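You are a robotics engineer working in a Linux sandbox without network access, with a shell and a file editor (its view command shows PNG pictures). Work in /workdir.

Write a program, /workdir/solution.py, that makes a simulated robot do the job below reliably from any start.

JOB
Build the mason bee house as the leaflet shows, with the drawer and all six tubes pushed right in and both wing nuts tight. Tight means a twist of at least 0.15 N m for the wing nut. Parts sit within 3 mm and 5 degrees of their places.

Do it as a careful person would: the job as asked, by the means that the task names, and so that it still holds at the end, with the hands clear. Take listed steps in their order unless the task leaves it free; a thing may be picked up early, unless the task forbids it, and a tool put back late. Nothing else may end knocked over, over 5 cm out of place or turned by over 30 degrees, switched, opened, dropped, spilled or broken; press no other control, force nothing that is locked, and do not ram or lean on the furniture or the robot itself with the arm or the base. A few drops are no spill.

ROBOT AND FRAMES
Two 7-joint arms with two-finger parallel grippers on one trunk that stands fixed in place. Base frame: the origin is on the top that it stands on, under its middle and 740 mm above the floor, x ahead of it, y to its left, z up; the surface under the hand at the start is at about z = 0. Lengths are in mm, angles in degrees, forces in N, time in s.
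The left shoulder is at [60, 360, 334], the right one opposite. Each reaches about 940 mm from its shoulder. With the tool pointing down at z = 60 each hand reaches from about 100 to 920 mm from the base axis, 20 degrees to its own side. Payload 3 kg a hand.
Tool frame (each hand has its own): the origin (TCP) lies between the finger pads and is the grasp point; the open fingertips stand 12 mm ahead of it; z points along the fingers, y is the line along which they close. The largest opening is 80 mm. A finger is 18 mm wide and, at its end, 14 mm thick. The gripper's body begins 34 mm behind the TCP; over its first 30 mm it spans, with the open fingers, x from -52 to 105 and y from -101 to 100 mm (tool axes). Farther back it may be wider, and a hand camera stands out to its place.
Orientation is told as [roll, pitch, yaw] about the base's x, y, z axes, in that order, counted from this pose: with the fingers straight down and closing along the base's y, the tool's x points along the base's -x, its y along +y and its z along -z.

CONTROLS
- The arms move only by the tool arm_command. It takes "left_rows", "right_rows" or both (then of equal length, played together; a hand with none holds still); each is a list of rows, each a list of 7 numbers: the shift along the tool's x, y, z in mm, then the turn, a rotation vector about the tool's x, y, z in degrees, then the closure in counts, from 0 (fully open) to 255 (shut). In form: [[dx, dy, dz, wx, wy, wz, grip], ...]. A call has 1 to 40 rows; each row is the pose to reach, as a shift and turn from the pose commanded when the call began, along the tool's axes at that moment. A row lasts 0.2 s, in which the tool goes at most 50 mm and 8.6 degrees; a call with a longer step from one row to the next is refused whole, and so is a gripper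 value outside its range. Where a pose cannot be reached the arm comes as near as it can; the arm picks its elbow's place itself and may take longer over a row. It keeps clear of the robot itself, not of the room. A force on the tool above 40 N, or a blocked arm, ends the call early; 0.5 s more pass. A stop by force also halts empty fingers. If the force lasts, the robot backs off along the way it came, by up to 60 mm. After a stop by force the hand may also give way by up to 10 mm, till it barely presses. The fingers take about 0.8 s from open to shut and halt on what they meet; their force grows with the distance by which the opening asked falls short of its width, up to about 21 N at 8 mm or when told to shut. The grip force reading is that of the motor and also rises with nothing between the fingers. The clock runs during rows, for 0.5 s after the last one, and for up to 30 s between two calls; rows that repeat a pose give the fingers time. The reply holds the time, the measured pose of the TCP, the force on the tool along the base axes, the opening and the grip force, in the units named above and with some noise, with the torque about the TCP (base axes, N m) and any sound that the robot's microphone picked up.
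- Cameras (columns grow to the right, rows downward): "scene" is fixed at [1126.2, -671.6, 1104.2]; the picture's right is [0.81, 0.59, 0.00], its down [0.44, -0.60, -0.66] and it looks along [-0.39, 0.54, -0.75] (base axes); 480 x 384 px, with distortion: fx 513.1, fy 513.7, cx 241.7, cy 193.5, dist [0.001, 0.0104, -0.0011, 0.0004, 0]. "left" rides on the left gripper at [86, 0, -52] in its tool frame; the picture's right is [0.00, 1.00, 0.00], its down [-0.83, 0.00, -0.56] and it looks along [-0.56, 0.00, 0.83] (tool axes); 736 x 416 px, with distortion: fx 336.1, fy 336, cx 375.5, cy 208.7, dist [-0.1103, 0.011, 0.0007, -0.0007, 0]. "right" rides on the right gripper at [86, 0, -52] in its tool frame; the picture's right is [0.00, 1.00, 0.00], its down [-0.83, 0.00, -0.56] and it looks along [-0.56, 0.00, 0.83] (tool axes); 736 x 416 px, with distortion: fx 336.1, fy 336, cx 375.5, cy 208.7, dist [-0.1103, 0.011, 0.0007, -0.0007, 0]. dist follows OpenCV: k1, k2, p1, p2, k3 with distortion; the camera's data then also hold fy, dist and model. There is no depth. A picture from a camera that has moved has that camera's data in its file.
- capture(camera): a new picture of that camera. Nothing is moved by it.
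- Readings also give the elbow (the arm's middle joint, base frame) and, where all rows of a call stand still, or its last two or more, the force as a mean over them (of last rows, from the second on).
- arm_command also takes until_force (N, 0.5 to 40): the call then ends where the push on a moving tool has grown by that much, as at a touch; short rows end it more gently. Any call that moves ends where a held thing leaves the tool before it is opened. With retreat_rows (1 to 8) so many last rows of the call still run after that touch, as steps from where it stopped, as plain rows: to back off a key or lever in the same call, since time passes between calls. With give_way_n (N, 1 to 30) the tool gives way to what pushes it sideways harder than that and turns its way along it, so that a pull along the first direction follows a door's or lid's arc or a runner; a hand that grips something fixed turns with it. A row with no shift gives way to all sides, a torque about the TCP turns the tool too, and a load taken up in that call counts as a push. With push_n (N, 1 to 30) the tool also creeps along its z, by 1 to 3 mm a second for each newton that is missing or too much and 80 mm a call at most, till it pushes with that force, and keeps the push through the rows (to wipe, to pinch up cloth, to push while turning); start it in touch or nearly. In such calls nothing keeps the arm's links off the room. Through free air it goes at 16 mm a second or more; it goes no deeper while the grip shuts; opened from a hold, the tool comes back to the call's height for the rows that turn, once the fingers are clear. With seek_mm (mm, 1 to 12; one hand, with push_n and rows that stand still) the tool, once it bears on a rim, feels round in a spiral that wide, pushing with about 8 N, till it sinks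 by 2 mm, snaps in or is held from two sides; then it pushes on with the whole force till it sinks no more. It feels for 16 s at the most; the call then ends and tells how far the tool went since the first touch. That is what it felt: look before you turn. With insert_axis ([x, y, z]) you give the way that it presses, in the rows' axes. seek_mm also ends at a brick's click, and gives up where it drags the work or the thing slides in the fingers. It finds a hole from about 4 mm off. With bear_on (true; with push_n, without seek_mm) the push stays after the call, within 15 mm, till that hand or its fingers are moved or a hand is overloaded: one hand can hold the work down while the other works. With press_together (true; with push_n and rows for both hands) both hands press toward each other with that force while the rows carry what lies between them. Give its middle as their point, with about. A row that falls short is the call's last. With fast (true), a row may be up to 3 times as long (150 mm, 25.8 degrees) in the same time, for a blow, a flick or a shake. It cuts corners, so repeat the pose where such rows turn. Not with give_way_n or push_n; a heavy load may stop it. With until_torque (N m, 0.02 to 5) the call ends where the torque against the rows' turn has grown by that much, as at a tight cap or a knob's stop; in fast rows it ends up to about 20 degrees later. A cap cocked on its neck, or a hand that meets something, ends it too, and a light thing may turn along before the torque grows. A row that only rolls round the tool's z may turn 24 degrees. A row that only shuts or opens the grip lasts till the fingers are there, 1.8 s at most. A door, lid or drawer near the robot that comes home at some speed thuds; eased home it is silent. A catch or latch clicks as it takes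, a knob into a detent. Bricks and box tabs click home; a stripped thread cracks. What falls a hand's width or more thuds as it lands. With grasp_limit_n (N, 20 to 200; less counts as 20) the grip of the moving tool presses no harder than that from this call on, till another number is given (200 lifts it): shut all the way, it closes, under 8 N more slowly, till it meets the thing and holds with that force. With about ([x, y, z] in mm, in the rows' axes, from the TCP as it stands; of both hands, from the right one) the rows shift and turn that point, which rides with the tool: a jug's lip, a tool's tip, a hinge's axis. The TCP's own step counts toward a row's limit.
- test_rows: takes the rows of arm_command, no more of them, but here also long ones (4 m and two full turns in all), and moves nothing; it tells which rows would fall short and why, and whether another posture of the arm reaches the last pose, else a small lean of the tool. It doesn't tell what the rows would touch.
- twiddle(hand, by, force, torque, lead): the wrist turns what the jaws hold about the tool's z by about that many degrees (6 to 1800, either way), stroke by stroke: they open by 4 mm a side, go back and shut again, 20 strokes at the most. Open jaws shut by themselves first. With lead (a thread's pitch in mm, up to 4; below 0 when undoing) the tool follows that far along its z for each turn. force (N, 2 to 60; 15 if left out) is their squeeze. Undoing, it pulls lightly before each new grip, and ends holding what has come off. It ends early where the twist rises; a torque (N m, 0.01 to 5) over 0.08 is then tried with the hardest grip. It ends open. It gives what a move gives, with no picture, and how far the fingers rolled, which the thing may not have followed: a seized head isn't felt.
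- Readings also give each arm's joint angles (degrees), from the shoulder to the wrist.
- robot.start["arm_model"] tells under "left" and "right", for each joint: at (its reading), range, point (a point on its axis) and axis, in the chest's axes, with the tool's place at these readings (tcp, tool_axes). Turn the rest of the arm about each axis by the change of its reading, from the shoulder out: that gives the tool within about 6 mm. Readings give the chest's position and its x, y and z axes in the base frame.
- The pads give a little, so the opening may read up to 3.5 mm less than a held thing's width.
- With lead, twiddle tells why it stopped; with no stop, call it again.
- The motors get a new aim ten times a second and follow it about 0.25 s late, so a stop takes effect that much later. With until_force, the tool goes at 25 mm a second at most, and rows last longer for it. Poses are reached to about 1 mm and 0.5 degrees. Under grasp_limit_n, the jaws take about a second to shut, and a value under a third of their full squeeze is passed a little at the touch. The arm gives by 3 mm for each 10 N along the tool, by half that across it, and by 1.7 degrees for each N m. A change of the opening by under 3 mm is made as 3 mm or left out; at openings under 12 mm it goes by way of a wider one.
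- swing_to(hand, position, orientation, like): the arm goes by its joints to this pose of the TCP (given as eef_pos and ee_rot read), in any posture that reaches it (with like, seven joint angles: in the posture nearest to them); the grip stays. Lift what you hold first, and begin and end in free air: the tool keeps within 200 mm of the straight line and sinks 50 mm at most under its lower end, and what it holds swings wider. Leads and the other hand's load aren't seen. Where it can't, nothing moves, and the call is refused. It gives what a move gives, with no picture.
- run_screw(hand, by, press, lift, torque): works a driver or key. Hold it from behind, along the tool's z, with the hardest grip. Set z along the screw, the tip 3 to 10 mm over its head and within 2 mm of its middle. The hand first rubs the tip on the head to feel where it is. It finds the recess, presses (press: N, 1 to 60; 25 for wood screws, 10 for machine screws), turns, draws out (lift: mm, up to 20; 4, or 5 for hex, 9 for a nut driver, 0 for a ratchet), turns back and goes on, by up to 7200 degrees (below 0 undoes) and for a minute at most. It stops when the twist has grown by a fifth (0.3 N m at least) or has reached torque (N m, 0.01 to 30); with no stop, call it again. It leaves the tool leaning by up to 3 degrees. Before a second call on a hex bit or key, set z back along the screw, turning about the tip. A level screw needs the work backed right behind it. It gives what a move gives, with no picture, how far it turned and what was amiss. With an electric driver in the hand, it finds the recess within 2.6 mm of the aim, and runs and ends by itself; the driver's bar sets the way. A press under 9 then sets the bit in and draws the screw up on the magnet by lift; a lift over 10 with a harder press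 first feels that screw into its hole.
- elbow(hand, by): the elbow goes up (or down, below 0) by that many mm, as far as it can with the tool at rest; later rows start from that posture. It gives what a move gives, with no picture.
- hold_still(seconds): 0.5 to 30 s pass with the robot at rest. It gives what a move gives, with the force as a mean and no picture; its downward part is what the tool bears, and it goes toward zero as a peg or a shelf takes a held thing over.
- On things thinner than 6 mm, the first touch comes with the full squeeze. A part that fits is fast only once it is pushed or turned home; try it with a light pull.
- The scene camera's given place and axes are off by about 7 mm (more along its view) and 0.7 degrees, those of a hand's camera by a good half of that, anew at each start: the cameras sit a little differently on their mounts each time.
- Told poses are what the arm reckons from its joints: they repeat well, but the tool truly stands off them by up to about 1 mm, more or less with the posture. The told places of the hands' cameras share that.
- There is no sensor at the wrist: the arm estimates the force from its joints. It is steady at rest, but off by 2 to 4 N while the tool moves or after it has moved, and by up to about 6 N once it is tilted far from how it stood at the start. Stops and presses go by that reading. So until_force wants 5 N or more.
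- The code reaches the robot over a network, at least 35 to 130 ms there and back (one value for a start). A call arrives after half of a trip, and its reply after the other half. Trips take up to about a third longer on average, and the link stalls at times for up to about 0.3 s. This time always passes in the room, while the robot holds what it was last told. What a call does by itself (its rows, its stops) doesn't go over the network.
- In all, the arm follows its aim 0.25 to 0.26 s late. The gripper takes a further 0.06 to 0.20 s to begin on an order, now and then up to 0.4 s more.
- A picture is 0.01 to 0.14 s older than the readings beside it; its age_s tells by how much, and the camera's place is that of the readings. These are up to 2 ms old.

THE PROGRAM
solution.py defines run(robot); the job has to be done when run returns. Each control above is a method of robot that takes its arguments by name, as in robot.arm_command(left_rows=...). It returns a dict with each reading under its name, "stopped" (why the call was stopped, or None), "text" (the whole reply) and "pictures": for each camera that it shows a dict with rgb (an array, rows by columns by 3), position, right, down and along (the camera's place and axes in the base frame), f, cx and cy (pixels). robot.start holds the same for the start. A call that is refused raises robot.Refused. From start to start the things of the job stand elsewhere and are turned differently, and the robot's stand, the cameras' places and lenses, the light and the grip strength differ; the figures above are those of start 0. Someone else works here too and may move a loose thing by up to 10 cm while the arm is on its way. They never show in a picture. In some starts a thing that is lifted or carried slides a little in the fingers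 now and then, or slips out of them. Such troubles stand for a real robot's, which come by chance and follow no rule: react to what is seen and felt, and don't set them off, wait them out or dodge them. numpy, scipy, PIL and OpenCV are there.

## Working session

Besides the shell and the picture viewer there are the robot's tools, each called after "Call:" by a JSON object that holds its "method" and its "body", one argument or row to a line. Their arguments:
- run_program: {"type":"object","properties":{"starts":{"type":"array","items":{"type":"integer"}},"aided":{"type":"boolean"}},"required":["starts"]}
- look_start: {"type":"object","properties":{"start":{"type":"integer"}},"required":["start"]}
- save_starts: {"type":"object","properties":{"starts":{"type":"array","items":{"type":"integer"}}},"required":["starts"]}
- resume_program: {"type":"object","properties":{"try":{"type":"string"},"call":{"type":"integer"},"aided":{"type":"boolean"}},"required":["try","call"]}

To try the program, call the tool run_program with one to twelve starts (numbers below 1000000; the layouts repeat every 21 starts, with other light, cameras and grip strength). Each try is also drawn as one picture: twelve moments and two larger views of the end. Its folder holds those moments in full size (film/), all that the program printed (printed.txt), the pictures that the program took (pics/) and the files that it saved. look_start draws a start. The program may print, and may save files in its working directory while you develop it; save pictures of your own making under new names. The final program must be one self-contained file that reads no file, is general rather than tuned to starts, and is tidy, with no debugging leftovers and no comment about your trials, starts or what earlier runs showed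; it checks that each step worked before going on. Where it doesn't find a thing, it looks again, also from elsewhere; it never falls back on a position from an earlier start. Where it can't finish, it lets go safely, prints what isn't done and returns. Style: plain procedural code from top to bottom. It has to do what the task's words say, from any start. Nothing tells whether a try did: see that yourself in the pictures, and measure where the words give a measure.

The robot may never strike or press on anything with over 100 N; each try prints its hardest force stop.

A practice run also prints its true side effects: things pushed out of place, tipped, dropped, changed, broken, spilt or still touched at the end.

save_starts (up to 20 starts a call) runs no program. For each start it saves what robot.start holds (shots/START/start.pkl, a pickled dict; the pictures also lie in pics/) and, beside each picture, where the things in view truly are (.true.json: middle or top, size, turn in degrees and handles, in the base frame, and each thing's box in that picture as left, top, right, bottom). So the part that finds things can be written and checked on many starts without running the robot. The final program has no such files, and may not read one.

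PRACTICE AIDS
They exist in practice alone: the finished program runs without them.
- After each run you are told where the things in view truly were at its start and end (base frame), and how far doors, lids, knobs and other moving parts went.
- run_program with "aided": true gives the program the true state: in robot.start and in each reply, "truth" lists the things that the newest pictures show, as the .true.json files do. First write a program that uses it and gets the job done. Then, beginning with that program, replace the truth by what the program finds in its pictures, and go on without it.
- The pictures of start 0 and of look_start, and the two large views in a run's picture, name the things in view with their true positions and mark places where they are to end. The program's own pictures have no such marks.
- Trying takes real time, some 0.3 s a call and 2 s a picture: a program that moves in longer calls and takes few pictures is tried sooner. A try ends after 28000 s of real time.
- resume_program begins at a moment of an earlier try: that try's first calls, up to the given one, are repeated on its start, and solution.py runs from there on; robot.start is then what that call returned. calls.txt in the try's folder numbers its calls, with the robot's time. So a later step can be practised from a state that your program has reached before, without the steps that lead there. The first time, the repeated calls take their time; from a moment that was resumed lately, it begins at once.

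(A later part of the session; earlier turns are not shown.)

```bash
cd /workdir && cat src/c_eye.py src/d_find.py
```

```text
# ---------------------------------------------------------------- pictures and edge fitting

CAMERA = shift(86, 0, -52)
CAMERA[:3, :3] = np.array([[0, 1, 0], [-0.8265, 0, -0.5629], [-0.5629, 0, 0.8265]]).T


def look(hand):
    """A picture of the hand's camera, with all that is needed to measure in it."""
    order("hold_still", seconds=0.5)
    picture = ROBOT["robot"].capture(camera=hand)["pictures"][hand]
    return make_view(hand, picture, tool_of(hand), gap_of(hand))


def make_view(hand, picture, tool, gap):
    told = shift(*picture["position"])
    told[:3, :3] = Rotation.from_matrix(np.array([picture[k] for k in ("right", "down", "along")]).T).as_matrix()
    light = cv2.GaussianBlur(np.sqrt(picture["rgb"].astype(np.float32) + 10), (0, 0), 0.8)
    tint = 2 * np.log(light[..., [0, 2]] / light[..., [1]])
    return {"hand": hand, "told": told, "tool": tool, "gap": gap, "light": light, "tint": tint,
            "focus": np.array([picture["f"], picture["fy"]]), "centre": np.array([picture["cx"], picture["cy"]]),
            "dist": np.array(picture["dist"])}


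def camera_of(view):
    return view["told"] @ MOUNT[view["hand"]]


def project(view, points):
    """The pixels at which points show. Those behind the camera or far aside fall outside the picture."""
    local = apply(inverse(camera_of(view)), points)
    x, y = np.moveaxis(local[..., :2] / np.maximum(local[..., 2:], 1e-3), -1, 0)
    k1, k2, p1, p2, k3 = view["dist"]
    r = np.minimum(x * x + y * y, 3)
    scale = 1 + r * (k1 + r * (k2 + r * k3))
    bent = [x * scale + 2 * p1 * x * y + p2 * (r + 2 * x * x), y * scale + p1 * (r + 2 * y * y) + 2 * p2 * x * y]
    return np.clip(np.stack(bent, -1) * view["focus"] + view["centre"], -1e4, 1e4)


def sample(image, pixels):
    pixels = pixels.astype(np.float32)
    return cv2.remap(image, pixels[..., 0], pixels[..., 1], cv2.INTER_LINEAR, borderMode=cv2.BORDER_REPLICATE)


def in_picture(view, pixels, margin=4):
    return ((pixels > margin) & (pixels < np.array(view["light"].shape[1::-1]) - 1 - margin)).all(-1)


def hidden(points, eye, boxes, grow):
    """Which points the boxes hide from the eye."""
    way = eye - points
    way[np.abs(way) < 1e-9] = 1e-9
    a = (boxes[:, :, 0] - grow - points[:, None]) / way[:, None]
    b = (boxes[:, :, 1] + grow - points[:, None]) / way[:, None]
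    enter, leave = np.minimum(a, b).max(2), np.maximum(a, b).min(2)
    return ((enter < leave) & (leave > 0) & (enter < 1)).any(1)


def own_edges(model, eye):
    """The edge points and directions that a shape shows to an eye, in the shape's frame."""
    points, ways = [model["points"]], [model["ways"]]
    for middle, axis, radius, half in model["rods"]:
        along, sight = np.eye(3)[axis], eye - middle
        out = sight - along * sight[axis]
        near = min(radius / np.linalg.norm(out), 1)
        out /= np.linalg.norm(out)
        for side in (-1, 1):
            rim = middle + radius * (near * out + side * np.sqrt(1 - near ** 2) * np.cross(along, out))
            flank = line_edges([rim - along * (half - 1), rim + along * (half - 1)], min(3, half / 3))
            ring, ring_ways = ring_edges(middle + side * half * along, axis, radius, 28)
            shown = ((ring - middle) @ out > near * radius) | (side * sight[axis] > half)
            points += [flank[0], ring[shown]]
            ways += [flank[1], ring_ways[shown]]
    for outline, outline_ways, half in model["plates"]:
        facing = (np.cross((0, 1, 0), outline_ways) * (eye - outline)).sum(1) > 0
        for side in (-1, 1):
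            shown = facing != (side * eye[1] > half)
            points.append(outline[shown] + (0, side * half, 0))
            ways.append(outline_ways[shown])
    points, ways = np.vstack(points), np.vstack(ways)
    shown = ~hidden(points, eye, model["boxes"], -0.15)
    return points[shown], ways[shown]


def shown_edges(view, name, pose):
    """The edge points and directions of a thing at a pose that neither the fingers nor other things hide."""
    eye = camera_of(view)[:3, 3]
    points, ways = own_edges(shape_of(name), apply(inverse(pose), eye))
    points, ways = apply(pose, points), ways @ pose[:3, :3].T
    shown = in_picture(view, project(view, points))
    points, ways = points[shown], ways[shown]
    covers = [(view["tool"], finger_boxes(view["gap"]), 0.8)]
    covers += [(at, shape_of(n)["solid"], -0.4) for n, at in PLACE.items() if n != name and n not in BOARDS]
    covers += [(view["tool"] @ grasp, shape_of(n)["solid"], 0.5) for hand, (n, grasp) in HELD.items()
               if n != name and hand == view["hand"]]
    for at, boxes, grow in covers:
        shown = ~hidden(apply(inverse(at), points), apply(inverse(at), eye), boxes, grow)
        points, ways = points[shown], ways[shown]
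    return points, ways


def match_edges(view, name, pose, reach):
    """For each shown edge point: how far off the picture's edge lies, how strong it is, and that offset's slope."""
    points, ways = shown_edges(view, name, pose)
    pixels = project(view, points)
    along = project(view, points + ways) - pixels
    length = np.linalg.norm(along, axis=1)
    keep = length > 0.25
    if keep.sum() < 4:
        return np.zeros((0, 3)), np.zeros(0), np.zeros(0), np.zeros((0, 3))
    points, pixels, along = points[keep], pixels[keep], along[keep] / length[keep, None]
    across = np.c_[-along[:, 1], along[:, 0]]
    steps = np.arange(-reach - 1.5, reach + 1.6, 0.5)
    cuts = pixels[:, None] + steps[:, None] * across[:, None]
    profile = sum(sample(view["light"], cuts + a * along[:, None]) for a in (-1.5, 0, 1.5))
    contrast = 2 * np.linalg.norm(profile[:, 2:] - profile[:, :-2], axis=2) / profile.mean((1, 2))[:, None]
    steps = steps[1:-1]
    peak = (contrast[:, 1:-1] >= contrast[:, 2:]) & (contrast[:, 1:-1] > contrast[:, :-2])
    merit = peak * np.sqrt(contrast[:, 1:-1]) * np.exp(-0.7 * (steps[1:-1] / reach) ** 2)
    best, row = merit.argmax(1) + 1, np.arange(len(points))
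    a, b, c = contrast[row, best - 1], contrast[row, best], contrast[row, best + 1]
    offset = steps[best] + 0.5 * np.clip(0.5 * (a - c) / np.minimum(a - 2 * b + c, -1e-9), -1, 1)
    slope = np.stack([((project(view, points + 0.1 * e) - pixels) * across).sum(1) / 0.1 for e in np.eye(3)], 1)
    return points, offset, np.where(merit.max(1) > 0, b, 0), slope


def leverage(points, slope, pose):
    """How shifts and turns of a frame, along its own axes, move edge points across the picture."""
    return np.hstack([slope @ pose[:3, :3], np.radians(np.cross(points - pose[:3, 3], slope)) @ pose[:3, :3]])


def adjust(views, poses, freedom, reaches, cameras=()):
    """Moves things, and the named hands' cameras on their mounts, till their edges meet those in the pictures.

    freedom tells how far each of a thing's three shifts and three turns may be expected to be off.
    """
    names, poses = list(poses), dict(poses)
    stiffness = 1 / np.r_[np.tile(freedom, len(names)), np.tile([3, 3, 3, 0.4, 0.4, 0.4], len(cameras))] ** 2
    total = np.zeros(len(stiffness))
    for reach in reaches:
        slopes, offsets, weights = [], [], []
        for view in views:
            for i, name in enumerate(names):
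                points, offset, contrast, slope = match_edges(view, name, poses[name], reach)
                rows = np.zeros((len(points), len(total)))
                rows[:, 6 * i:6 * i + 6] = leverage(points, slope, poses[name] @ shift(*shape_of(name)["middle"]))
                if view["hand"] in cameras:
                    k = 6 * (len(names) + cameras.index(view["hand"]))
                    rows[:, k:k + 6] = -leverage(points, slope, camera_of(view))
                slopes.append(rows)
                offsets.append(offset)
                weights.append(np.clip((contrast - 0.02) / 0.13, 0, 1))
        slopes, offsets, weights = np.vstack(slopes), np.concatenate(offsets), np.concatenate(weights)
        step = np.zeros(len(total))
        for scale in np.geomspace(reach / 2, max(0.5, reach / 6), 5):
            trust = weights / (1 + ((offsets - slopes @ step) / scale) ** 2)
            step = np.linalg.solve(slopes.T @ (slopes * trust[:, None]) + np.diag(stiffness),
                                   slopes.T @ (trust * offsets) - stiffness * total)
        total += step
        moves = [shift(*s[:3]) @ turn(*s[3:]) for s in step.reshape(-1, 6)]
        for name, move in zip(names, moves):
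            middle = shift(*shape_of(name)["middle"])
            poses[name] = poses[name] @ middle @ move @ inverse(middle)
        for hand, move in zip(cameras, moves[len(names):]):
            MOUNT[hand] = MOUNT[hand] @ move
    return poses


def agreement(views, name, pose):
    """The share of a thing's shown edge points that lie on an edge of the pictures; 0 if hardly any show."""
    met = [(np.abs(offset) < 1.1) * np.clip(contrast / 0.08, 0, 1) * (contrast > 0.03)
           for _, offset, contrast, _ in (match_edges(view, name, pose, 3) for view in views)]
    met = np.concatenate(met)
    return met.mean() if len(met) > 25 else 0.0


STANDING = (10, 10, 0.3, 0.1, 0.1, 10)
LOOSE = (10, 10, 5, 5, 5, 10)
FREEDOM = {"shell": STANDING, "tube board": STANDING, "roof board": STANDING, "leaflet": (10, 10, 10, 1, 5, 5)}


def fit(views, name, pose, freedom=STANDING, reaches=(8, 5, 3, 2, 2)):
    pose = adjust(views, {name: pose}, freedom, reaches)[name]
    return pose, agreement(views, name, pose)


def view_pose(turned, target, distance):
    """The tool's pose, turned like the one given, that has the target a little above the middle of its picture."""
    pose = turned.copy()
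    pose[:3, 3] = target - turned[:3, :3] @ apply(CAMERA, (0, -0.12 * distance, distance))
    return pose


# ---------------------------------------------------------------- finding things
# A thing is sought by its level edges and its colours, in plans that the pictures give of these levels.

CELL = 2.5
ORANGE, PALE, BROWN = (0.38, -0.44), (0.22, -0.3), (0.27, -0.3)      # log(red / green), log(blue / green)
GREEN, YELLOW, BLUE = (-0.39, -0.3), (0.23, -1.15), (-0.25, 0.16)


def patch(xs, ys, z):
    return np.array([(x, y, z) for x in xs for y in ys], float)


# kind -> height of its origin at rest, the turn after which it looks the same, levels of its edges, its colours
LOOKS = {
    "shell": (0, 360, (135,), [(ORANGE, patch((-70, 70), range(-70, 80, 20), 135)),
                               (ORANGE, patch(range(-50, 51, 20), (76,), 135))]),
    "roof": (8, 180, (10, 25.5), [(GREEN, patch((-80, -40, 40, 80), (-85, -40, 40, 85), 10))]),
    "block": (7, 180, (66, 83.2), [(PALE, patch((-52, -25, 25, 52), (-42, -15, 15, 42), 66))]),
    "drawer": (7, 360, (23.8, 25.6), [(YELLOW, patch(range(-50, 51, 10), (-26.5,), 25.6)),
                                      (PALE, patch(range(-50, 51, 20), (46,), 23.8))]),
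    "guard": (8, 180, (87,), [(GREEN, patch(range(-60, 61, 8), (0,), 87))]),
    "tube": (22.5, 180, (0,), [(BROWN, patch((-2, 2), range(-55, 56, 10), 0))]),
    "tube board": (0, 180, (7.5,), [(BLUE, patch((-95, -30, 30, 95), (-145, -70, 0, 70, 145), 7.5))]),
    "roof board": (0, 180, (7.5,), [(BLUE, patch((-110, -40, 40, 110), (-150, -70, 0, 70, 150), 7.5))]),
    "leaflet": (0, 360, (0, 87.4, 167.8), [(GREEN, patch((80, 100, 120), (13, 23, 33), 44))]),
}
RECLINED = turn(-28, 0, 0)


def table_tint(views):
    """The tint of the brighter, nearly white part of what the views show of the work area."""
    spots = patch(range(250, 600, 8), range(-450, 450, 8), 0)
    tints = []
    for view in views:
        pixels = project(view, spots)
        pixels = pixels[None, in_picture(view, pixels)]
        tint, light = sample(view["tint"], pixels)[0], sample(view["light"], pixels)[0, :, 1]
        plain = np.abs(tint).max(1) < 0.27
        tints.append(tint[plain & (light > np.median(light[plain]))])
    return np.median(np.vstack(tints), 0)


def free_pixels(view, names=(), grow=2):
    """Where the picture shows neither the fingers, nor what they hold, nor the named things."""
    mask = np.full(view["light"].shape[:2], 255, np.uint8)
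    covers = [(view["tool"], finger_boxes(view["gap"]))] + [(PLACE[n], shape_of(n)["solid"]) for n in names]
    if view["hand"] in HELD:
        name, grasp = HELD[view["hand"]]
        covers.append((view["tool"] @ grasp, shape_of(name)["solid"]))
    for pose, boxes in covers:
        for box in boxes:
            pixels = project(view, apply(pose, skin([box + [-grow, grow]], 40)))
            cv2.fillConvexPoly(mask, cv2.convexHull(pixels.astype(np.int32)), 0)
    return (cv2.erode(mask, np.ones((5, 5)), borderValue=0) > 0).astype(np.float32)


def plan_grid(centre, reach):
    steps = [np.arange(-int(r / CELL), int(r / CELL) + 1) * CELL + c for c, r in zip(centre, reach)]
    return np.stack(np.meshgrid(*steps, [0.0], indexing="ij"), -1)[:, :, 0]


def plan_of(views, masks, grid, height, measure):
    """The mean over the views of what a measure gives on a level, seen from above."""
    total, count = 0, 0.3
    for view, mask in zip(views, masks):
        pixels = project(view, grid + (0, 0, height))
        shown = sample(mask, pixels)[..., None]
        total, count = total + shown * measure(view, pixels), count + shown
    return (total / count).astype(np.float32)


def edge_measure(view, pixels):
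    """The edges' strength and direction, the latter as twice their angle."""
    plan = np.log(sample(view["light"], pixels))
    a, b = (cv2.Sobel(plan, cv2.CV_32F, *axis) / 2 for axis in ((0, 1), (1, 0)))
    size = np.sqrt((a * a + b * b).sum(2)) + 1e-6
    doubled = np.dstack([(b * b - a * a).sum(2), -2 * (a * b).sum(2)])
    return doubled * (np.minimum(size / 0.2, 1) / size ** 2)[..., None]


def likeness(tint, colour):
    return np.exp(-0.5 * ((tint - colour) ** 2).sum(-1) / (0.05 + 0.16 * np.linalg.norm(colour)) ** 2)


def candidates(views, name, centre, reach, count, rest=None):
    """The likeliest poses of a thing that stands within reach of a centre, best first."""
    kind = kind_of(name)
    usual, period, levels, colours = LOOKS[kind]
    rest = usual if rest is None else rest
    stance = RECLINED if kind == "leaflet" else np.eye(4)
    points, ways = own_edges(SHAPES[kind], apply(inverse(stance), (0, 0, 1e4)))
    points, ways = apply(stance, points), ways @ stance[:3, :3].T
    level = np.abs(points[:, 2:] - levels)
    chosen = ((level.min(1) < 0.3) & (np.abs(ways[:, 2]) < 0.1)).nonzero()[0]
    chosen = chosen[np.linspace(0, len(chosen) - 1, 70).astype(int)]
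    points, level = points[chosen], level[chosen].argmin(1)
    angles = np.degrees(np.arctan2(ways[chosen, 1], ways[chosen, 0]))
    rim = int(np.linalg.norm(points[:, :2], axis=1).max() / CELL) + 3
    grid = plan_grid(centre, np.add(reach, rim * CELL))
    covers = [n for n in PLACE if n != name and n not in BOARDS + TUBES + NUTS + SPOTS]
    masks = [free_pixels(view, covers, -2) for view in views]
    edges = []
    for height in levels:
        field = cv2.GaussianBlur(plan_of(views, masks, grid, rest + height, edge_measure), (0, 0), 0.8)
        edges.append([field @ np.float32([np.cos(a), np.sin(a)]) for a in np.radians(np.arange(0, 360, 20))])
    paints = [plan_of(views, masks, grid, rest + spots[0, 2],
                      lambda v, pixels: likeness(sample(v["tint"], pixels) - WHITE[v["hand"]], colour)[..., None])[..., 0]
              for colour, spots in colours]
    rows, columns = np.array(grid.shape[:2]) - 2 * rim
    best, best_yaw = np.full((rows, columns), -9, np.float32), np.zeros((rows, columns))
    painted = np.vstack([spots for _, spots in colours])
    for yaw in range(0, period, 3):
        layers = [[edges[k][int(round((a + yaw) / 10)) % 18] for k, a in zip(level, angles)],
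                  [paint for paint, (_, spots) in zip(paints, colours) for _ in spots]]
        score = 0
        for weight, plans, spots in zip((1, 0.5), layers, (points, painted)):
            votes = np.zeros((rows, columns), np.float32)
            for plan, (i, j) in zip(plans, np.round(apply(turn(0, 0, yaw), spots)[:, :2] / CELL).astype(int) + rim):
                votes += plan[i:i + rows, j:j + columns]
            score = score + weight * votes / len(spots)
        best_yaw[score > best] = yaw
        best = np.maximum(best, score)
    found = []
    for _ in range(count):
        i, j = np.unravel_index(best.argmax(), best.shape)
        found.append((flat(*grid[i + rim, j + rim, :2], rest, best_yaw[i, j]) @ stance, best[i, j]))
        best[max(i - 5, 0):i + 6, max(j - 5, 0):j + 6] = -9
    return found


def clutter(view, mask):
    """Where the picture has sharp edges of all directions close together, apart from those of the boards."""
    mask = mask.copy()
    for name in BOARDS:
        rims = apply(PLACE[name], box_edges(shape_of(name)["boxes"], 2)[0])
        for x, y in project(view, rims).astype(int):
            cv2.circle(mask, (x, y), 2, 0, -1)
    a, b = (cv2.Sobel(np.log(view["light"]), cv2.CV_32F, *axis) / 2 for axis in ((1, 0), (0, 1)))
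    size = np.sqrt((a * a + b * b).sum(2)) + 1e-6
    weight = mask * np.clip((size - 0.06) / 0.2, 0, 1) / size ** 2
    width = view["focus"][0] * 7 / camera_of(view)[2, 3]
    xx, xy, yy = (cv2.GaussianBlur(part.sum(2) * weight, (0, 0), width) for part in (a * a, a * b, b * b))
    return (xx + yy - np.hypot(xx - yy, 2 * xy)) * width / 6


def nut_spots(views, centre, reach, count):
    """Places where something small lies on the table or a board, the most striking first."""
    grid = plan_grid(centre, reach)
    masks = [free_pixels(view, [n for n in PLACE if n not in BOARDS + SPOTS], 3) for view in views]
    for view, mask in zip(views, masks):
        view["clutter"] = clutter(view, mask)
    score = plan_of(views, masks, grid, 10, lambda v, pixels: np.sqrt(sample(v["clutter"], pixels).clip(0))[..., None])
    score = cv2.GaussianBlur(score, (0, 0), 1)
    near = [(np.abs(apply(inverse(PLACE[name]), grid)[..., :2]) < shape_of(name)["high"][:2] + 130).all(2)
            for name in BOARDS]
    score[~(near[0] | near[1])] = 0
    for hand in HANDS:
        score[np.linalg.norm(grid[..., :2] - ROBOT[hand]["points"][0, :2], axis=2) < 150] = 0
    spots = []
    for _ in range(count):
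        i, j = np.unravel_index(score.argmax(), score.shape)
        spots.append((grid[i, j], score[i, j]))
        score[np.linalg.norm(grid - grid[i, j], axis=2) < 24] = 0
    return spots


def hole_darkness(views, pose):
    """How much darker the block's holes are than the wood between them, if it has this pose."""
    darkness = []
    for view in views:
        sight = apply(inverse(pose), camera_of(view)[:3, 3]) - (0, -50, 33)
        spots = [project(view, apply(pose, np.add(HOLES, (aside, 0, 0)))) for aside in (0, 15)]
        shown = sample(free_pixels(view, [n for n in PLACE if n != "block" and n not in BOARDS], -3), spots[0][None])[0] > 0.5
        if -sight[1] > 0.12 * np.linalg.norm(sight) and shown.sum() > 2:
            hole, wood = (sample(view["light"], pixels[None, shown]).mean() for pixels in spots)
            darkness.append(np.log(wood / hole))
    return np.median(darkness) if darkness else None


def ground_at(spot):
    """The height of the table or the board at a spot."""
    on = [(np.abs(apply(inverse(PLACE[name]), spot)[..., :2]) < shape_of(name)["high"][:2]).all(-1) for name in BOARDS]
    return 8.0 * (on[0] | on[1])


def resting(views, name, pose):
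    """Fits a thing's pose. If it lies level at a height where things rest, it is taken to be exactly there."""
    if name in TUBES:
        racked = "rack" not in PLACE or (np.abs(apply(inverse(PLACE["rack"]), pose[:3, 3])[:2] + (0, 88)) < (92, 30)).all()
        return fit(views, name, flat(*pose[:2, 3], 22.5 if racked else ground_at(pose[:3, 3]) + 6.5, yaw_of(pose)))
    pose, score = fit(views, name, pose, FREEDOM.get(name, LOOSE))
    for height in (0, 8):
        if lean_of(pose) < 1.5 and abs(pose[2, 3] - height) < 3.5:
            return fit(views, name, flat(*pose[:2, 3], height, yaw_of(pose)), reaches=(3, 2))
    return pose, score


def find(views, name, centre, reach):
    """Looks for a thing in the views and notes its pose. Tells whether it was found."""
    fits = []
    for pose, _ in candidates(views, name, centre, reach, 12 if name in TUBES else 3) if views else ():
        pose, score = resting(views, name, pose)
        twins = [apply(inverse(PLACE[n]), pose[:3, 3]) for n in TUBES if name in TUBES and n != name and n in PLACE]
        if all((np.abs(twin) > (10, 100, 20)).any() for twin in twins):
            fits.append((score, pose))
    score, pose = max(fits, key=lambda entry: entry[0], default=(0, None))
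    if score < 0.55:
        return False
    if name == "block":
        front, back = hole_darkness(views, pose), hole_darkness(views, pose @ turn(0, 0, 180))
        if front is None and back is None:
            return False
        if (0.1 if front is None else front) < (0.1 if back is None else back):
            pose = resting(views, name, pose @ turn(0, 0, 180))[0]
    put(name, pose)
    return True


LYING = shift(0, 0, 6.9) @ turn(90, 0, 0) @ shift(0, 0, -8.5)


def nut_at(views, name, spot):
    """Looks whether a nut stands or lies at a spot, and if so notes its pose."""
    starts = [(flat(*spot, yaw), (5, 5, 1, 1, 1, 15)) for yaw in range(0, 180, 30)]
    starts += [(flat(*spot, yaw) @ LYING, (5, 1, 5, 3, 15, 8)) for yaw in range(0, 360, 30)]
    pose, score = max((fit(views, name, *start, (12, 8, 5, 3, 2)) for start in starts), key=lambda entry: entry[1])
    if score > 0.55:
        put(name, pose)
    return score > 0.55
```

```bash
cd /workdir && cat src/e_plan.py
```

```text
# ---------------------------------------------------------------- planning

BLOCK_HOME = shift(0, 19.5, 47.7)
HOMES = {"drawer": shift(0, -52.5, 11.7), "block": BLOCK_HOME, "guard": shift(0, -71.7, 47.7), "roof": shift(0, -6, 135)}
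TUBE_HOMES = [shift(x, -15, z - 0.7) for x, _, z in HOLES]      # in the block's frame, the lower row first


def grasps(width, opening, points, turns):
    """Grasps: the tool's pose in the thing's frame, the width between the pads and the opening to come with."""
    return [(shift(*point) @ aimed(*angles), width, opening) for angles in turns for point in points]


ACROSS, ALONG = ((0, 0), (180, 0)), ((90, 0), (-90, 0))
GRASPS = {
    "shell": grasps(12, 34, [(x, 76.5, 118) for x in (0, 15, -15)], ACROSS),
    "drawer": grasps(25.5, 35, [(0, -35.7, 25)], ACROSS),
    "block": grasps(17.8, 38, [(0, 0, 80)], ALONG) + grasps(17.8, 38, [(0, 15, 80), (0, -15, 80)], ALONG),
    "guard": grasps(6, 26, [(0, 0, 84), (20, 0, 84), (-20, 0, 84)], ACROSS),
    "roof": grasps(20, 40, [(0, 0, 24), (0, 20, 24), (0, -20, 24)], ALONG),
    "tube": grasps(13, 19, [(0, -59.5, 3)], [(90, 33), (90, 26), (90, 40)]),
}
MOVING_GRASPS = dict(GRASPS, drawer=GRASPS["drawer"] + grasps(5.1, 15, [(-57.2, 10, 25), (57.2, 10, 25)], ALONG))

# kind -> where it begins to enter the house and where it is let go, as shifts from its home
WAYS = {"drawer": ((0, -78.5, 1.8), (0, -27, 0.6)), "block": ((0, 0, 87.5), (0, 0, 0)),
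        "guard": ((0, 0, 87.5), (0, 0, 0)), "roof": ((0, 0, 21), (0, 0, 0)), "tube": ((0, -95, 0.9), (0, -37, 0.7))}
# kind -> the point that is pushed on, and the leans of the tool that can do it
PUSHES = {"drawer": ((0, -48.5, 13), (35, 25, 45)), "tube": ((0, -60, 0), (58, 65))}
FINGER_EDGE = shift(9, 0, 12)


def put(name, pose):
    """Notes where a thing is. The parts that are built in go with the shell."""
    PLACE[name] = pose
    if name == "shell":
        PLACE.update({part: pose @ local for part, local in FITTED.items()})


def without(name, test, *arguments, **options):
    """What a test gives if a thing is out of the way."""
    stood = PLACE.pop(name)
    result = test(*arguments, **options)
    PLACE[name] = stood
    return result


def hands_for(name):
    """The hands, the one whose shoulder is nearer to the thing first."""
    return sorted(HANDS, key=lambda hand: np.linalg.norm(ROBOT[hand]["points"][0] - middle_of(name)))


def takings(name, table, hands=None):
    """The hands and grasps by which a thing can be taken, each with the pose that the thing is then said to have."""
    poses = [PLACE[name]]
    if kind_of(name) == "tube":
        way = poses[0][:3, 1]
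        level = flat(*poses[0][:3, 3], np.degrees(np.arctan2(-way[0], way[1]))) @ turn(np.degrees(way[2]), 0, 0)
        poses = [level, level @ turn(0, 0, 180)]
    for hand in hands or hands_for(name):
        for grasp in table[kind_of(name)]:
            for pose in poses:
                if passable(hand, [raised(pose @ grasp[0], 55), pose @ grasp[0]], grasp[2], (name,)):
                    yield hand, grasp, pose


def way_in(name):
    """The direction in which a part goes in, in its own frame."""
    return np.array([0, 1, 0] if kind_of(name) in PUSHES else [0, 0, -1])


def on_way(name, home, depth):
    """The part's pose when it has entered the house by so much."""
    return PLACE["shell"] @ home @ shift(*WAYS[kind_of(name)][0] + depth * way_in(name))


def plan_part(name, home, spare=5):
    """A taking with which the part can also be built in, or None."""
    way = [on_way(name, home, -16), PLACE["shell"] @ home @ shift(*WAYS[kind_of(name)][1])]
    if load_room(name, way[0], ("shell", *FITTED, *BOARDS)) < 5 + spare / 2:
        return None
    for hand, grasp, pose in takings(name, GRASPS):
        if without(name, passable, hand, [at @ grasp[0] for at in way], grasp[2], spare=spare):
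            return hand, grasp, pose
    return None


def plan_push(name, home, hands=HANDS, spare=5):
    """A hand, and its pose when its shut fingers have pushed the part home, or None."""
    point, leans = PUSHES[kind_of(name)]
    end = PLACE["shell"] @ home @ shift(*point)
    back = shift(*end[:3, 1] * (WAYS[kind_of(name)][1][1] - 15))
    for hand in hands:
        for lean in leans:
            pose = end @ aimed(90, lean) @ inverse(FINGER_EDGE)
            if without(name, passable, hand, [back @ pose, pose], 0, spare=spare):
                return hand, pose
    return None


def drawer_goes_in(spare):
    return bool(plan_part("drawer", HOMES["drawer"], spare) and plan_push("drawer", HOMES["drawer"], spare=spare))


def rest_goes_in(spare):
    """Whether all the parts after the drawer can be built in, with the shell standing as it does."""
    end = PLACE["shell"] @ BLOCK_HOME @ shift(0, -75, 18) @ aimed(90, 58)
    if solve(hands_for(TUBES[0])[0], end, spare=spare) is None:
        return False
    places, fitted = dict(PLACE), dict(FITTED)
    fine = True
    for name, home in [("drawer", HOMES["drawer"]), ("block", BLOCK_HOME), (TUBES[0], BLOCK_HOME @ TUBE_HOMES[0]),
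                       (TUBES[5], BLOCK_HOME @ TUBE_HOMES[2]), ("guard", HOMES["guard"]), ("roof", HOMES["roof"])]:
        if fine and name != "drawer" and name not in FITTED:
            plan = plan_part(name, home, spare)
            fine = bool(plan and (name not in TUBES or plan_push(name, home, plan[:1], spare)))
        FITTED.setdefault(name, home)
        put("shell", PLACE["shell"])
    PLACE.update(places)
    FITTED.clear()
    FITTED.update(fitted)
    return fine


def free_places(name, stance):
    """Poses on and between the boards where a thing has room, the roomier and nearer ones first."""
    frame = PLACE["tube board"]
    corners = np.vstack([apply(inverse(frame) @ PLACE[board], shape_of(board)["points"]) for board in BOARDS])
    body = apply(stance, shape_of(name)["skin"])
    low, high = body.min(0), body.max(0)
    foot = patch(*[np.linspace(a, b, int((b - a) / 12) + 2) for a, b in zip(low[:2], high[:2])], 7)
    edge = max(20, 0.9 * (high - low)[:2].min() / 2)
    skip = (name, *FITTED) if name == "shell" else (name,)
    found = []
    for spot in apply(frame, patch(*[np.arange(a + edge, b - edge, 17) for a, b in
                                     zip(corners.min(0)[:2], corners.max(0)[:2])], 0)):
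        ground = ground_at(spot)
        if distances(np.array([[*spot[:2], ground + 7]]), skip + BOARDS * bool(ground))[0] < edge:
            continue
        for yaw in range(0, 360, 15 if name == "shell" else 30):
            pose = flat(*spot[:2], ground, yaw_of(frame) + yaw)
            room = distances(apply(pose, foot), skip + BOARDS * bool(ground)).min()
            if room > 9 and (ground_at(apply(pose, foot * 1.05)) == ground).all():
                moved, turned = apart(PLACE[name], pose @ stance)
                found.append((moved + 0.3 * turned - 4 * min(room, 30), pose @ stance))
    return [pose for _, pose in sorted(found, key=lambda entry: entry[0])]


def plan_move(name, goal):
    """A taking and a height at which a thing can be moved to a pose, or None."""
    way = [between(PLACE[name], goal, share) for share in np.linspace(0, 1, 11)]
    for lift in (7, 16, 30, 45, 105):
        if min(load_room(name, raised(pose, lift), FITTED if name == "shell" else ()) for pose in way) > 5:
            for hand, grasp, _ in takings(name, MOVING_GRASPS):
                tools = [raised(pose, lift) @ grasp[0] for pose in way] + [goal @ grasp[0]]
                if without(name, passable, hand, tools, grasp[2]):
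                    return hand, grasp, lift
            return None
    return None


def plan_place(name, need, stance=np.eye(4)):
    """A pose of a thing at which a need is met, with the move that takes it there, or None."""
    start = PLACE[name]
    places = free_places(name, stance)
    for spare in (14, 8):
        for goal in places:
            put(name, goal)
            fine = need(spare)
            put(name, start)
            move = fine and plan_move(name, goal)
            if move:
                return goal, *move
    return None
```

```bash
cd /workdir && cat src/f_look.py src/g_hand.py
```

```text
# ---------------------------------------------------------------- looking round

AREA = (430, 0), (370, 560)
OVERVIEW = (470, 230, 180), (480, 200, 90), (480, 170, -90)
SECOND_OVERVIEW = (380, 330, 180), (420, 60, 135), (560, 260, 135)


def overviews(spots):
    """Views of the whole table. Each free hand takes its camera to the spots on its own side."""
    views = []
    for hand, side in zip(HANDS, (1, -1)):
        if not busy(hand):
            make_way(hand)
            open_to(hand, 80)
            for x, y, heading in spots:
                pose = aimed(heading * side, 24)
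                pose[:3, 3] = (x, y * side, 440) - pose[:3, :3] @ CAMERA[:3, 3]
                if travel(hand, pose):
                    views.append(look(hand))
            park(hand)
    return views


def in_sight(spot, tool):
    """Whether no tall thing stands between a hand's camera and the ground round a spot."""
    points = np.array([spot + (x, y, 0) for x in (-15, 15) for y in (-15, 15)])
    eye = (tool @ CAMERA)[:3, 3]
    return not any(hidden(apply(inverse(PLACE[n]), points), apply(inverse(PLACE[n]), eye), shape_of(n)["solid"], 0).any()
                   for n in ("shell", "roof", "block", "leaflet") if n in PLACE)


def views_round(spot, distance=380, count=3):
    """Views of a spot from several sides, taken by a free hand."""
    views = []
    for hand in sorted(HANDS, key=lambda h: np.linalg.norm(ROBOT[h]["points"][0] - spot)):
        if busy(hand) or views:
            continue
        make_way(hand)
        open_to(hand, 80)
        for farther, lean in ((0, 0), (40, -15), (110, -25)):
            for heading in (180, 60, -60, 120, -120, 0):
                pose = view_pose(aimed(heading, lean), spot, distance + farther)
                if (len(views) < count and all(apart(pose, view["tool"])[1] > 50 for view in views)
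                        and in_sight(spot, pose) and passable(hand, [pose], 80, room=15) and travel(hand, pose)):
                    views.append(look(hand))
    return views


def search(name, views, centre, reach):
    """Finds a thing in the views at hand, else from nearer by, else in new views of the whole table."""
    if views:
        if find(views, name, centre, reach):
            return True
        centre = candidates(views, name, centre, reach, 1)[0][0][:2, 3]
    if find(views_round(np.r_[centre, 30]), name, centre, (170, 170)):
        return True
    return find(overviews(OVERVIEW + SECOND_OVERVIEW), name, *AREA)


def find_again(name):
    return search(name, [], middle_of(name)[:2], None)


def survey():
    """Finds everything on the table, and how the cameras sit on their mounts."""
    views = overviews(OVERVIEW)
    for hand in HANDS:
        WHITE[hand] = table_tint([view for view in views if view["hand"] == hand])
    for name in ("shell", "roof", "block", "drawer"):
        PLACE[name] = candidates(views, name, *AREA, 1)[0][0]
    PLACE.update(adjust(views, PLACE, (5, 5, 2, 2, 2, 3), (12, 12, 8, 5, 3, 2, 2), HANDS))
    if not all(search(name, views, *AREA) for name in ("leaflet", "shell", "roof", "guard", "block", "drawer", *TUBES)):
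        return False
    tubes = np.mean([middle_of(name) for name in TUBES], 0)
    if not (search("tube board", views, tubes[:2], (110, 110))
            and search("roof board", views, middle_of("guard")[:2], (190, 190))):
        return False
    if apply(inverse(PLACE["tube board"]), tubes)[1] > 0:
        PLACE["tube board"] = PLACE["tube board"] @ turn(0, 0, 180)
    PLACE["rack"], PLACE["stand"] = PLACE["tube board"], PLACE["guard"]
    PLACE.update(zip(TUBES, sorted((PLACE[name] for name in TUBES), key=lambda at: -apart(at, PLACE["shell"])[0])))
    for name, (spot, _) in zip(SPOTS, nut_spots(views, *AREA, 2)):
        PLACE[name] = shift(*spot[:2], ground_at(spot))
    return True


def front_view(hand, distance=230):
    """A view down on the house's front, by this hand if it can get there, or None."""
    target = apply(PLACE["shell"], (0, -70, 70))
    for hand in (hand, other(hand)):
        for heading, lean in ((90, 58), (90, 45), (-90, 15), (0, 25), (180, 25)):
            pose = view_pose(PLACE["shell"] @ aimed(heading, lean), target, distance)
            if not busy(hand) and passable(hand, [pose], gap_of(hand), room=12):
                make_way(hand)
                if travel(hand, pose):
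                    return look(hand)
    return None


def still_there(view, name):
    """Tells whether a thing shows about where it is thought to be, and notes its exact pose."""
    pose, score = fit([view], name, PLACE[name], (10, 10, 0.3, 0.3, 0.3, 10), (12, 8, 5, 3, 2, 2))
    if score > 0.45:
        put(name, pose)
    return score > 0.45


def still_held(view):
    """Tells whether the hand's load shows in its fingers, and notes how it sits there."""
    name, grasp = HELD[view["hand"]]
    pose, score = fit([view], name, view["tool"] @ grasp, (3, 3, 3, 3, 3, 3), (12, 8, 5, 3, 2, 2))
    if score > 0.45:
        HELD[view["hand"]] = name, inverse(view["tool"]) @ pose
    return score > 0.45


def short_of_home(view, name, home):
    """How far a part in the house is from its home along its way in, or None if it doesn't show there."""
    way = way_in(name)
    freedom = (*(0.6 + 2.4 * np.abs(way)), 0.3, 0.3, 0.3) if way[1] else (1.5, 1.5, 3, 2, 2, 1)
    starts = [PLACE["shell"] @ home @ shift(*-out * way) for out in range(0, 46 if way[1] else 23, 3)]
    pose, score = max((fit([view], name, start, freedom, (4, 2, 2)) for start in starts), key=lambda f: f[1])
    if score < 0.5:
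        return None
    PLACE[name] = pose
    corners = shape_of(name)["skin"]
    return ((corners - apply(inverse(PLACE["shell"] @ home) @ pose, corners)) @ way).max()


# ---------------------------------------------------------------- handling

def take(hand, name, grasp):
    """Takes hold of a thing, after a last look from just above it."""
    local, width, opening = grasp
    make_way(hand)
    open_to(hand, opening)
    if not travel(hand, raised(PLACE[name] @ local, 55)) or not still_there(look(hand), name):
        return False
    goal = PLACE[name] @ local
    settle(hand, raised(goal, 28))
    if glide(hand, goal, 4, until_force=12):
        open_to(hand, 0)
        if -5 < gap_of(hand) - width < 2:
            HELD[hand] = name, inverse(tool_of(hand)) @ PLACE.pop(name)
            return True
        open_to(hand, opening)
    glide(hand, raised(goal, 55))
    return False


def carried(hand, pose):
    """The tool's pose that gives its load this pose."""
    return pose @ inverse(HELD[hand][1])


def let_go(hand, opening):
    """Opens the fingers and lifts them clear."""
    name, grasp = HELD.pop(hand)
    put(name, tool_of(hand) @ grasp)
    open_to(hand, opening)
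    tool = tool_of(hand)
    glide(hand, shift(*-25 * PLACE[name][:3, 1]) @ tool if name in TUBES else raised(tool, 45), 15)


def move(name, goal, hand, grasp, lift):
    """Lifts a thing a little and sets it down at another pose."""
    if not take(hand, name, grasp):
        return False
    inside = {part: PLACE.pop(part) for part in FITTED if name == "shell"}
    glide(hand, raised(tool_of(hand), lift + 3), 8)
    start, end = tool_of(hand), raised(carried(hand, goal), lift + 3)
    length, angle = apart(start, end)
    fine = play(hand, [between(start, end, share) for share in eased(int(max(length / 15, angle / 5)) + 2)])
    glide(hand, raised(tool_of(hand), -lift - 3), 4, until_force=15)
    PLACE.update(inside)
    let_go(hand, grasp[2])
    return still_there(look(hand), name) and fine


def arrange(name, need, stance=np.eye(4)):
    """Moves a thing, if it has to be moved for a need to be met."""
    for _ in range(3):
        if need(6):
            return True
        plan = plan_place(name, need, stance)
        if plan is None:
            return False
        if not move(name, *plan):
            find_again(name)
    return need(5)


def aim(hand):
    """Takes a look at the load and the shell. Tells whether both are about where they are thought to be."""
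    view = look(hand)
    return still_held(view) and (HELD[hand][0] == "roof" or still_there(view, "shell"))


def bring(hand, name, home):
    """Takes the part in the hand along its way into the house, trying a little aside where it doesn't enter."""
    way = way_in(name)
    aside = np.cross((1, 0, 0), way) * (1.4 if way[1] else 0.8)
    if not travel(hand, carried(hand, on_way(name, home, -16))) or not aim(hand):
        return False
    for x, y in ((0, 0), (0, 0), (0, 1), (0, -1), (1, 0), (-1, 0), (0, 2), (0, -2)):
        nudge = shift(*aside * y + (x * np.linalg.norm(aside), 0, 0))
        settle(hand, carried(hand, on_way(name, home, -5) @ nudge))
        if not aim(hand):
            return False
        settle(hand, carried(hand, on_way(name, home, -4) @ nudge))
        if glide(hand, carried(hand, on_way(name, home, 8) @ nudge), 1.6, until_force=7) and aim(hand):
            if apply(inverse(on_way(name, home, 0)), (tool_of(hand) @ HELD[hand][1])[:3, 3]) @ way > 5:
                end = PLACE["shell"] @ home @ shift(*WAYS[kind_of(name)][1]) @ between(np.eye(4), nudge, 0.5)
                glide(hand, carried(hand, end), 5, until_force=12)
                return apart(tool_of(hand), carried(hand, end))[0] < 8
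        glide(hand, shift(*-12 * on_way(name, home, 0)[:3, :3] @ way) @ tool_of(hand), 4)
        if not holds(hand) or not aim(hand):
            return False
    return False


def push_home(name, home, hand, goal):
    """Pushes a part in with shut fingers."""
    way = (PLACE["shell"] @ home)[:3, 1]
    out = (PLACE["shell"] @ home)[:3, 3] @ way - PLACE[name][:3, 3] @ way
    make_way(hand)
    open_to(hand, 0)
    if not travel(hand, shift(*-way * (out + 10)) @ goal):
        return False
    glide(hand, shift(*way * 0.5) @ goal, 4, until_force=15)
    put(name, PLACE["shell"] @ home)
    return glide(hand, shift(*-way * 25) @ tool_of(hand))


def holds(hand):
    """Whether the hand still has its load. If not, it is noted as lying below, and the hand goes up."""
    if hand in HELD and gap_of(hand) < 1.5:
        name, grasp = HELD.pop(hand)
        pose = tool_of(hand) @ grasp
        put(name, flat(*pose[:2, 3], 4, yaw_of(pose)))
        glide(hand, raised(tool_of(hand), 80), 15)
    return hand in HELD


def build_in(name, home):
    """Takes a part and brings it into the house. Gives the hand that did it, or None."""
    for _ in range(4):
        plan = plan_part(name, home)
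        if plan is None:
            return None
        hand, grasp, PLACE[name] = plan
        if name == "roof":
            make_way(hand)
            open_to(hand, 80)
            travel(hand, on_way(name, home, -30) @ grasp[0])
            still_there(look(hand), "shell")
        if take(hand, name, grasp):
            glide(hand, raised(tool_of(hand), 30), 8)
            if still_held(look(hand)) and bring(hand, name, home):
                let_go(hand, grasp[2])
                return hand
            order("hold_still", seconds=1)
            if holds(hand):
                return None
        if not find_again(name):
            return None
    return None
```

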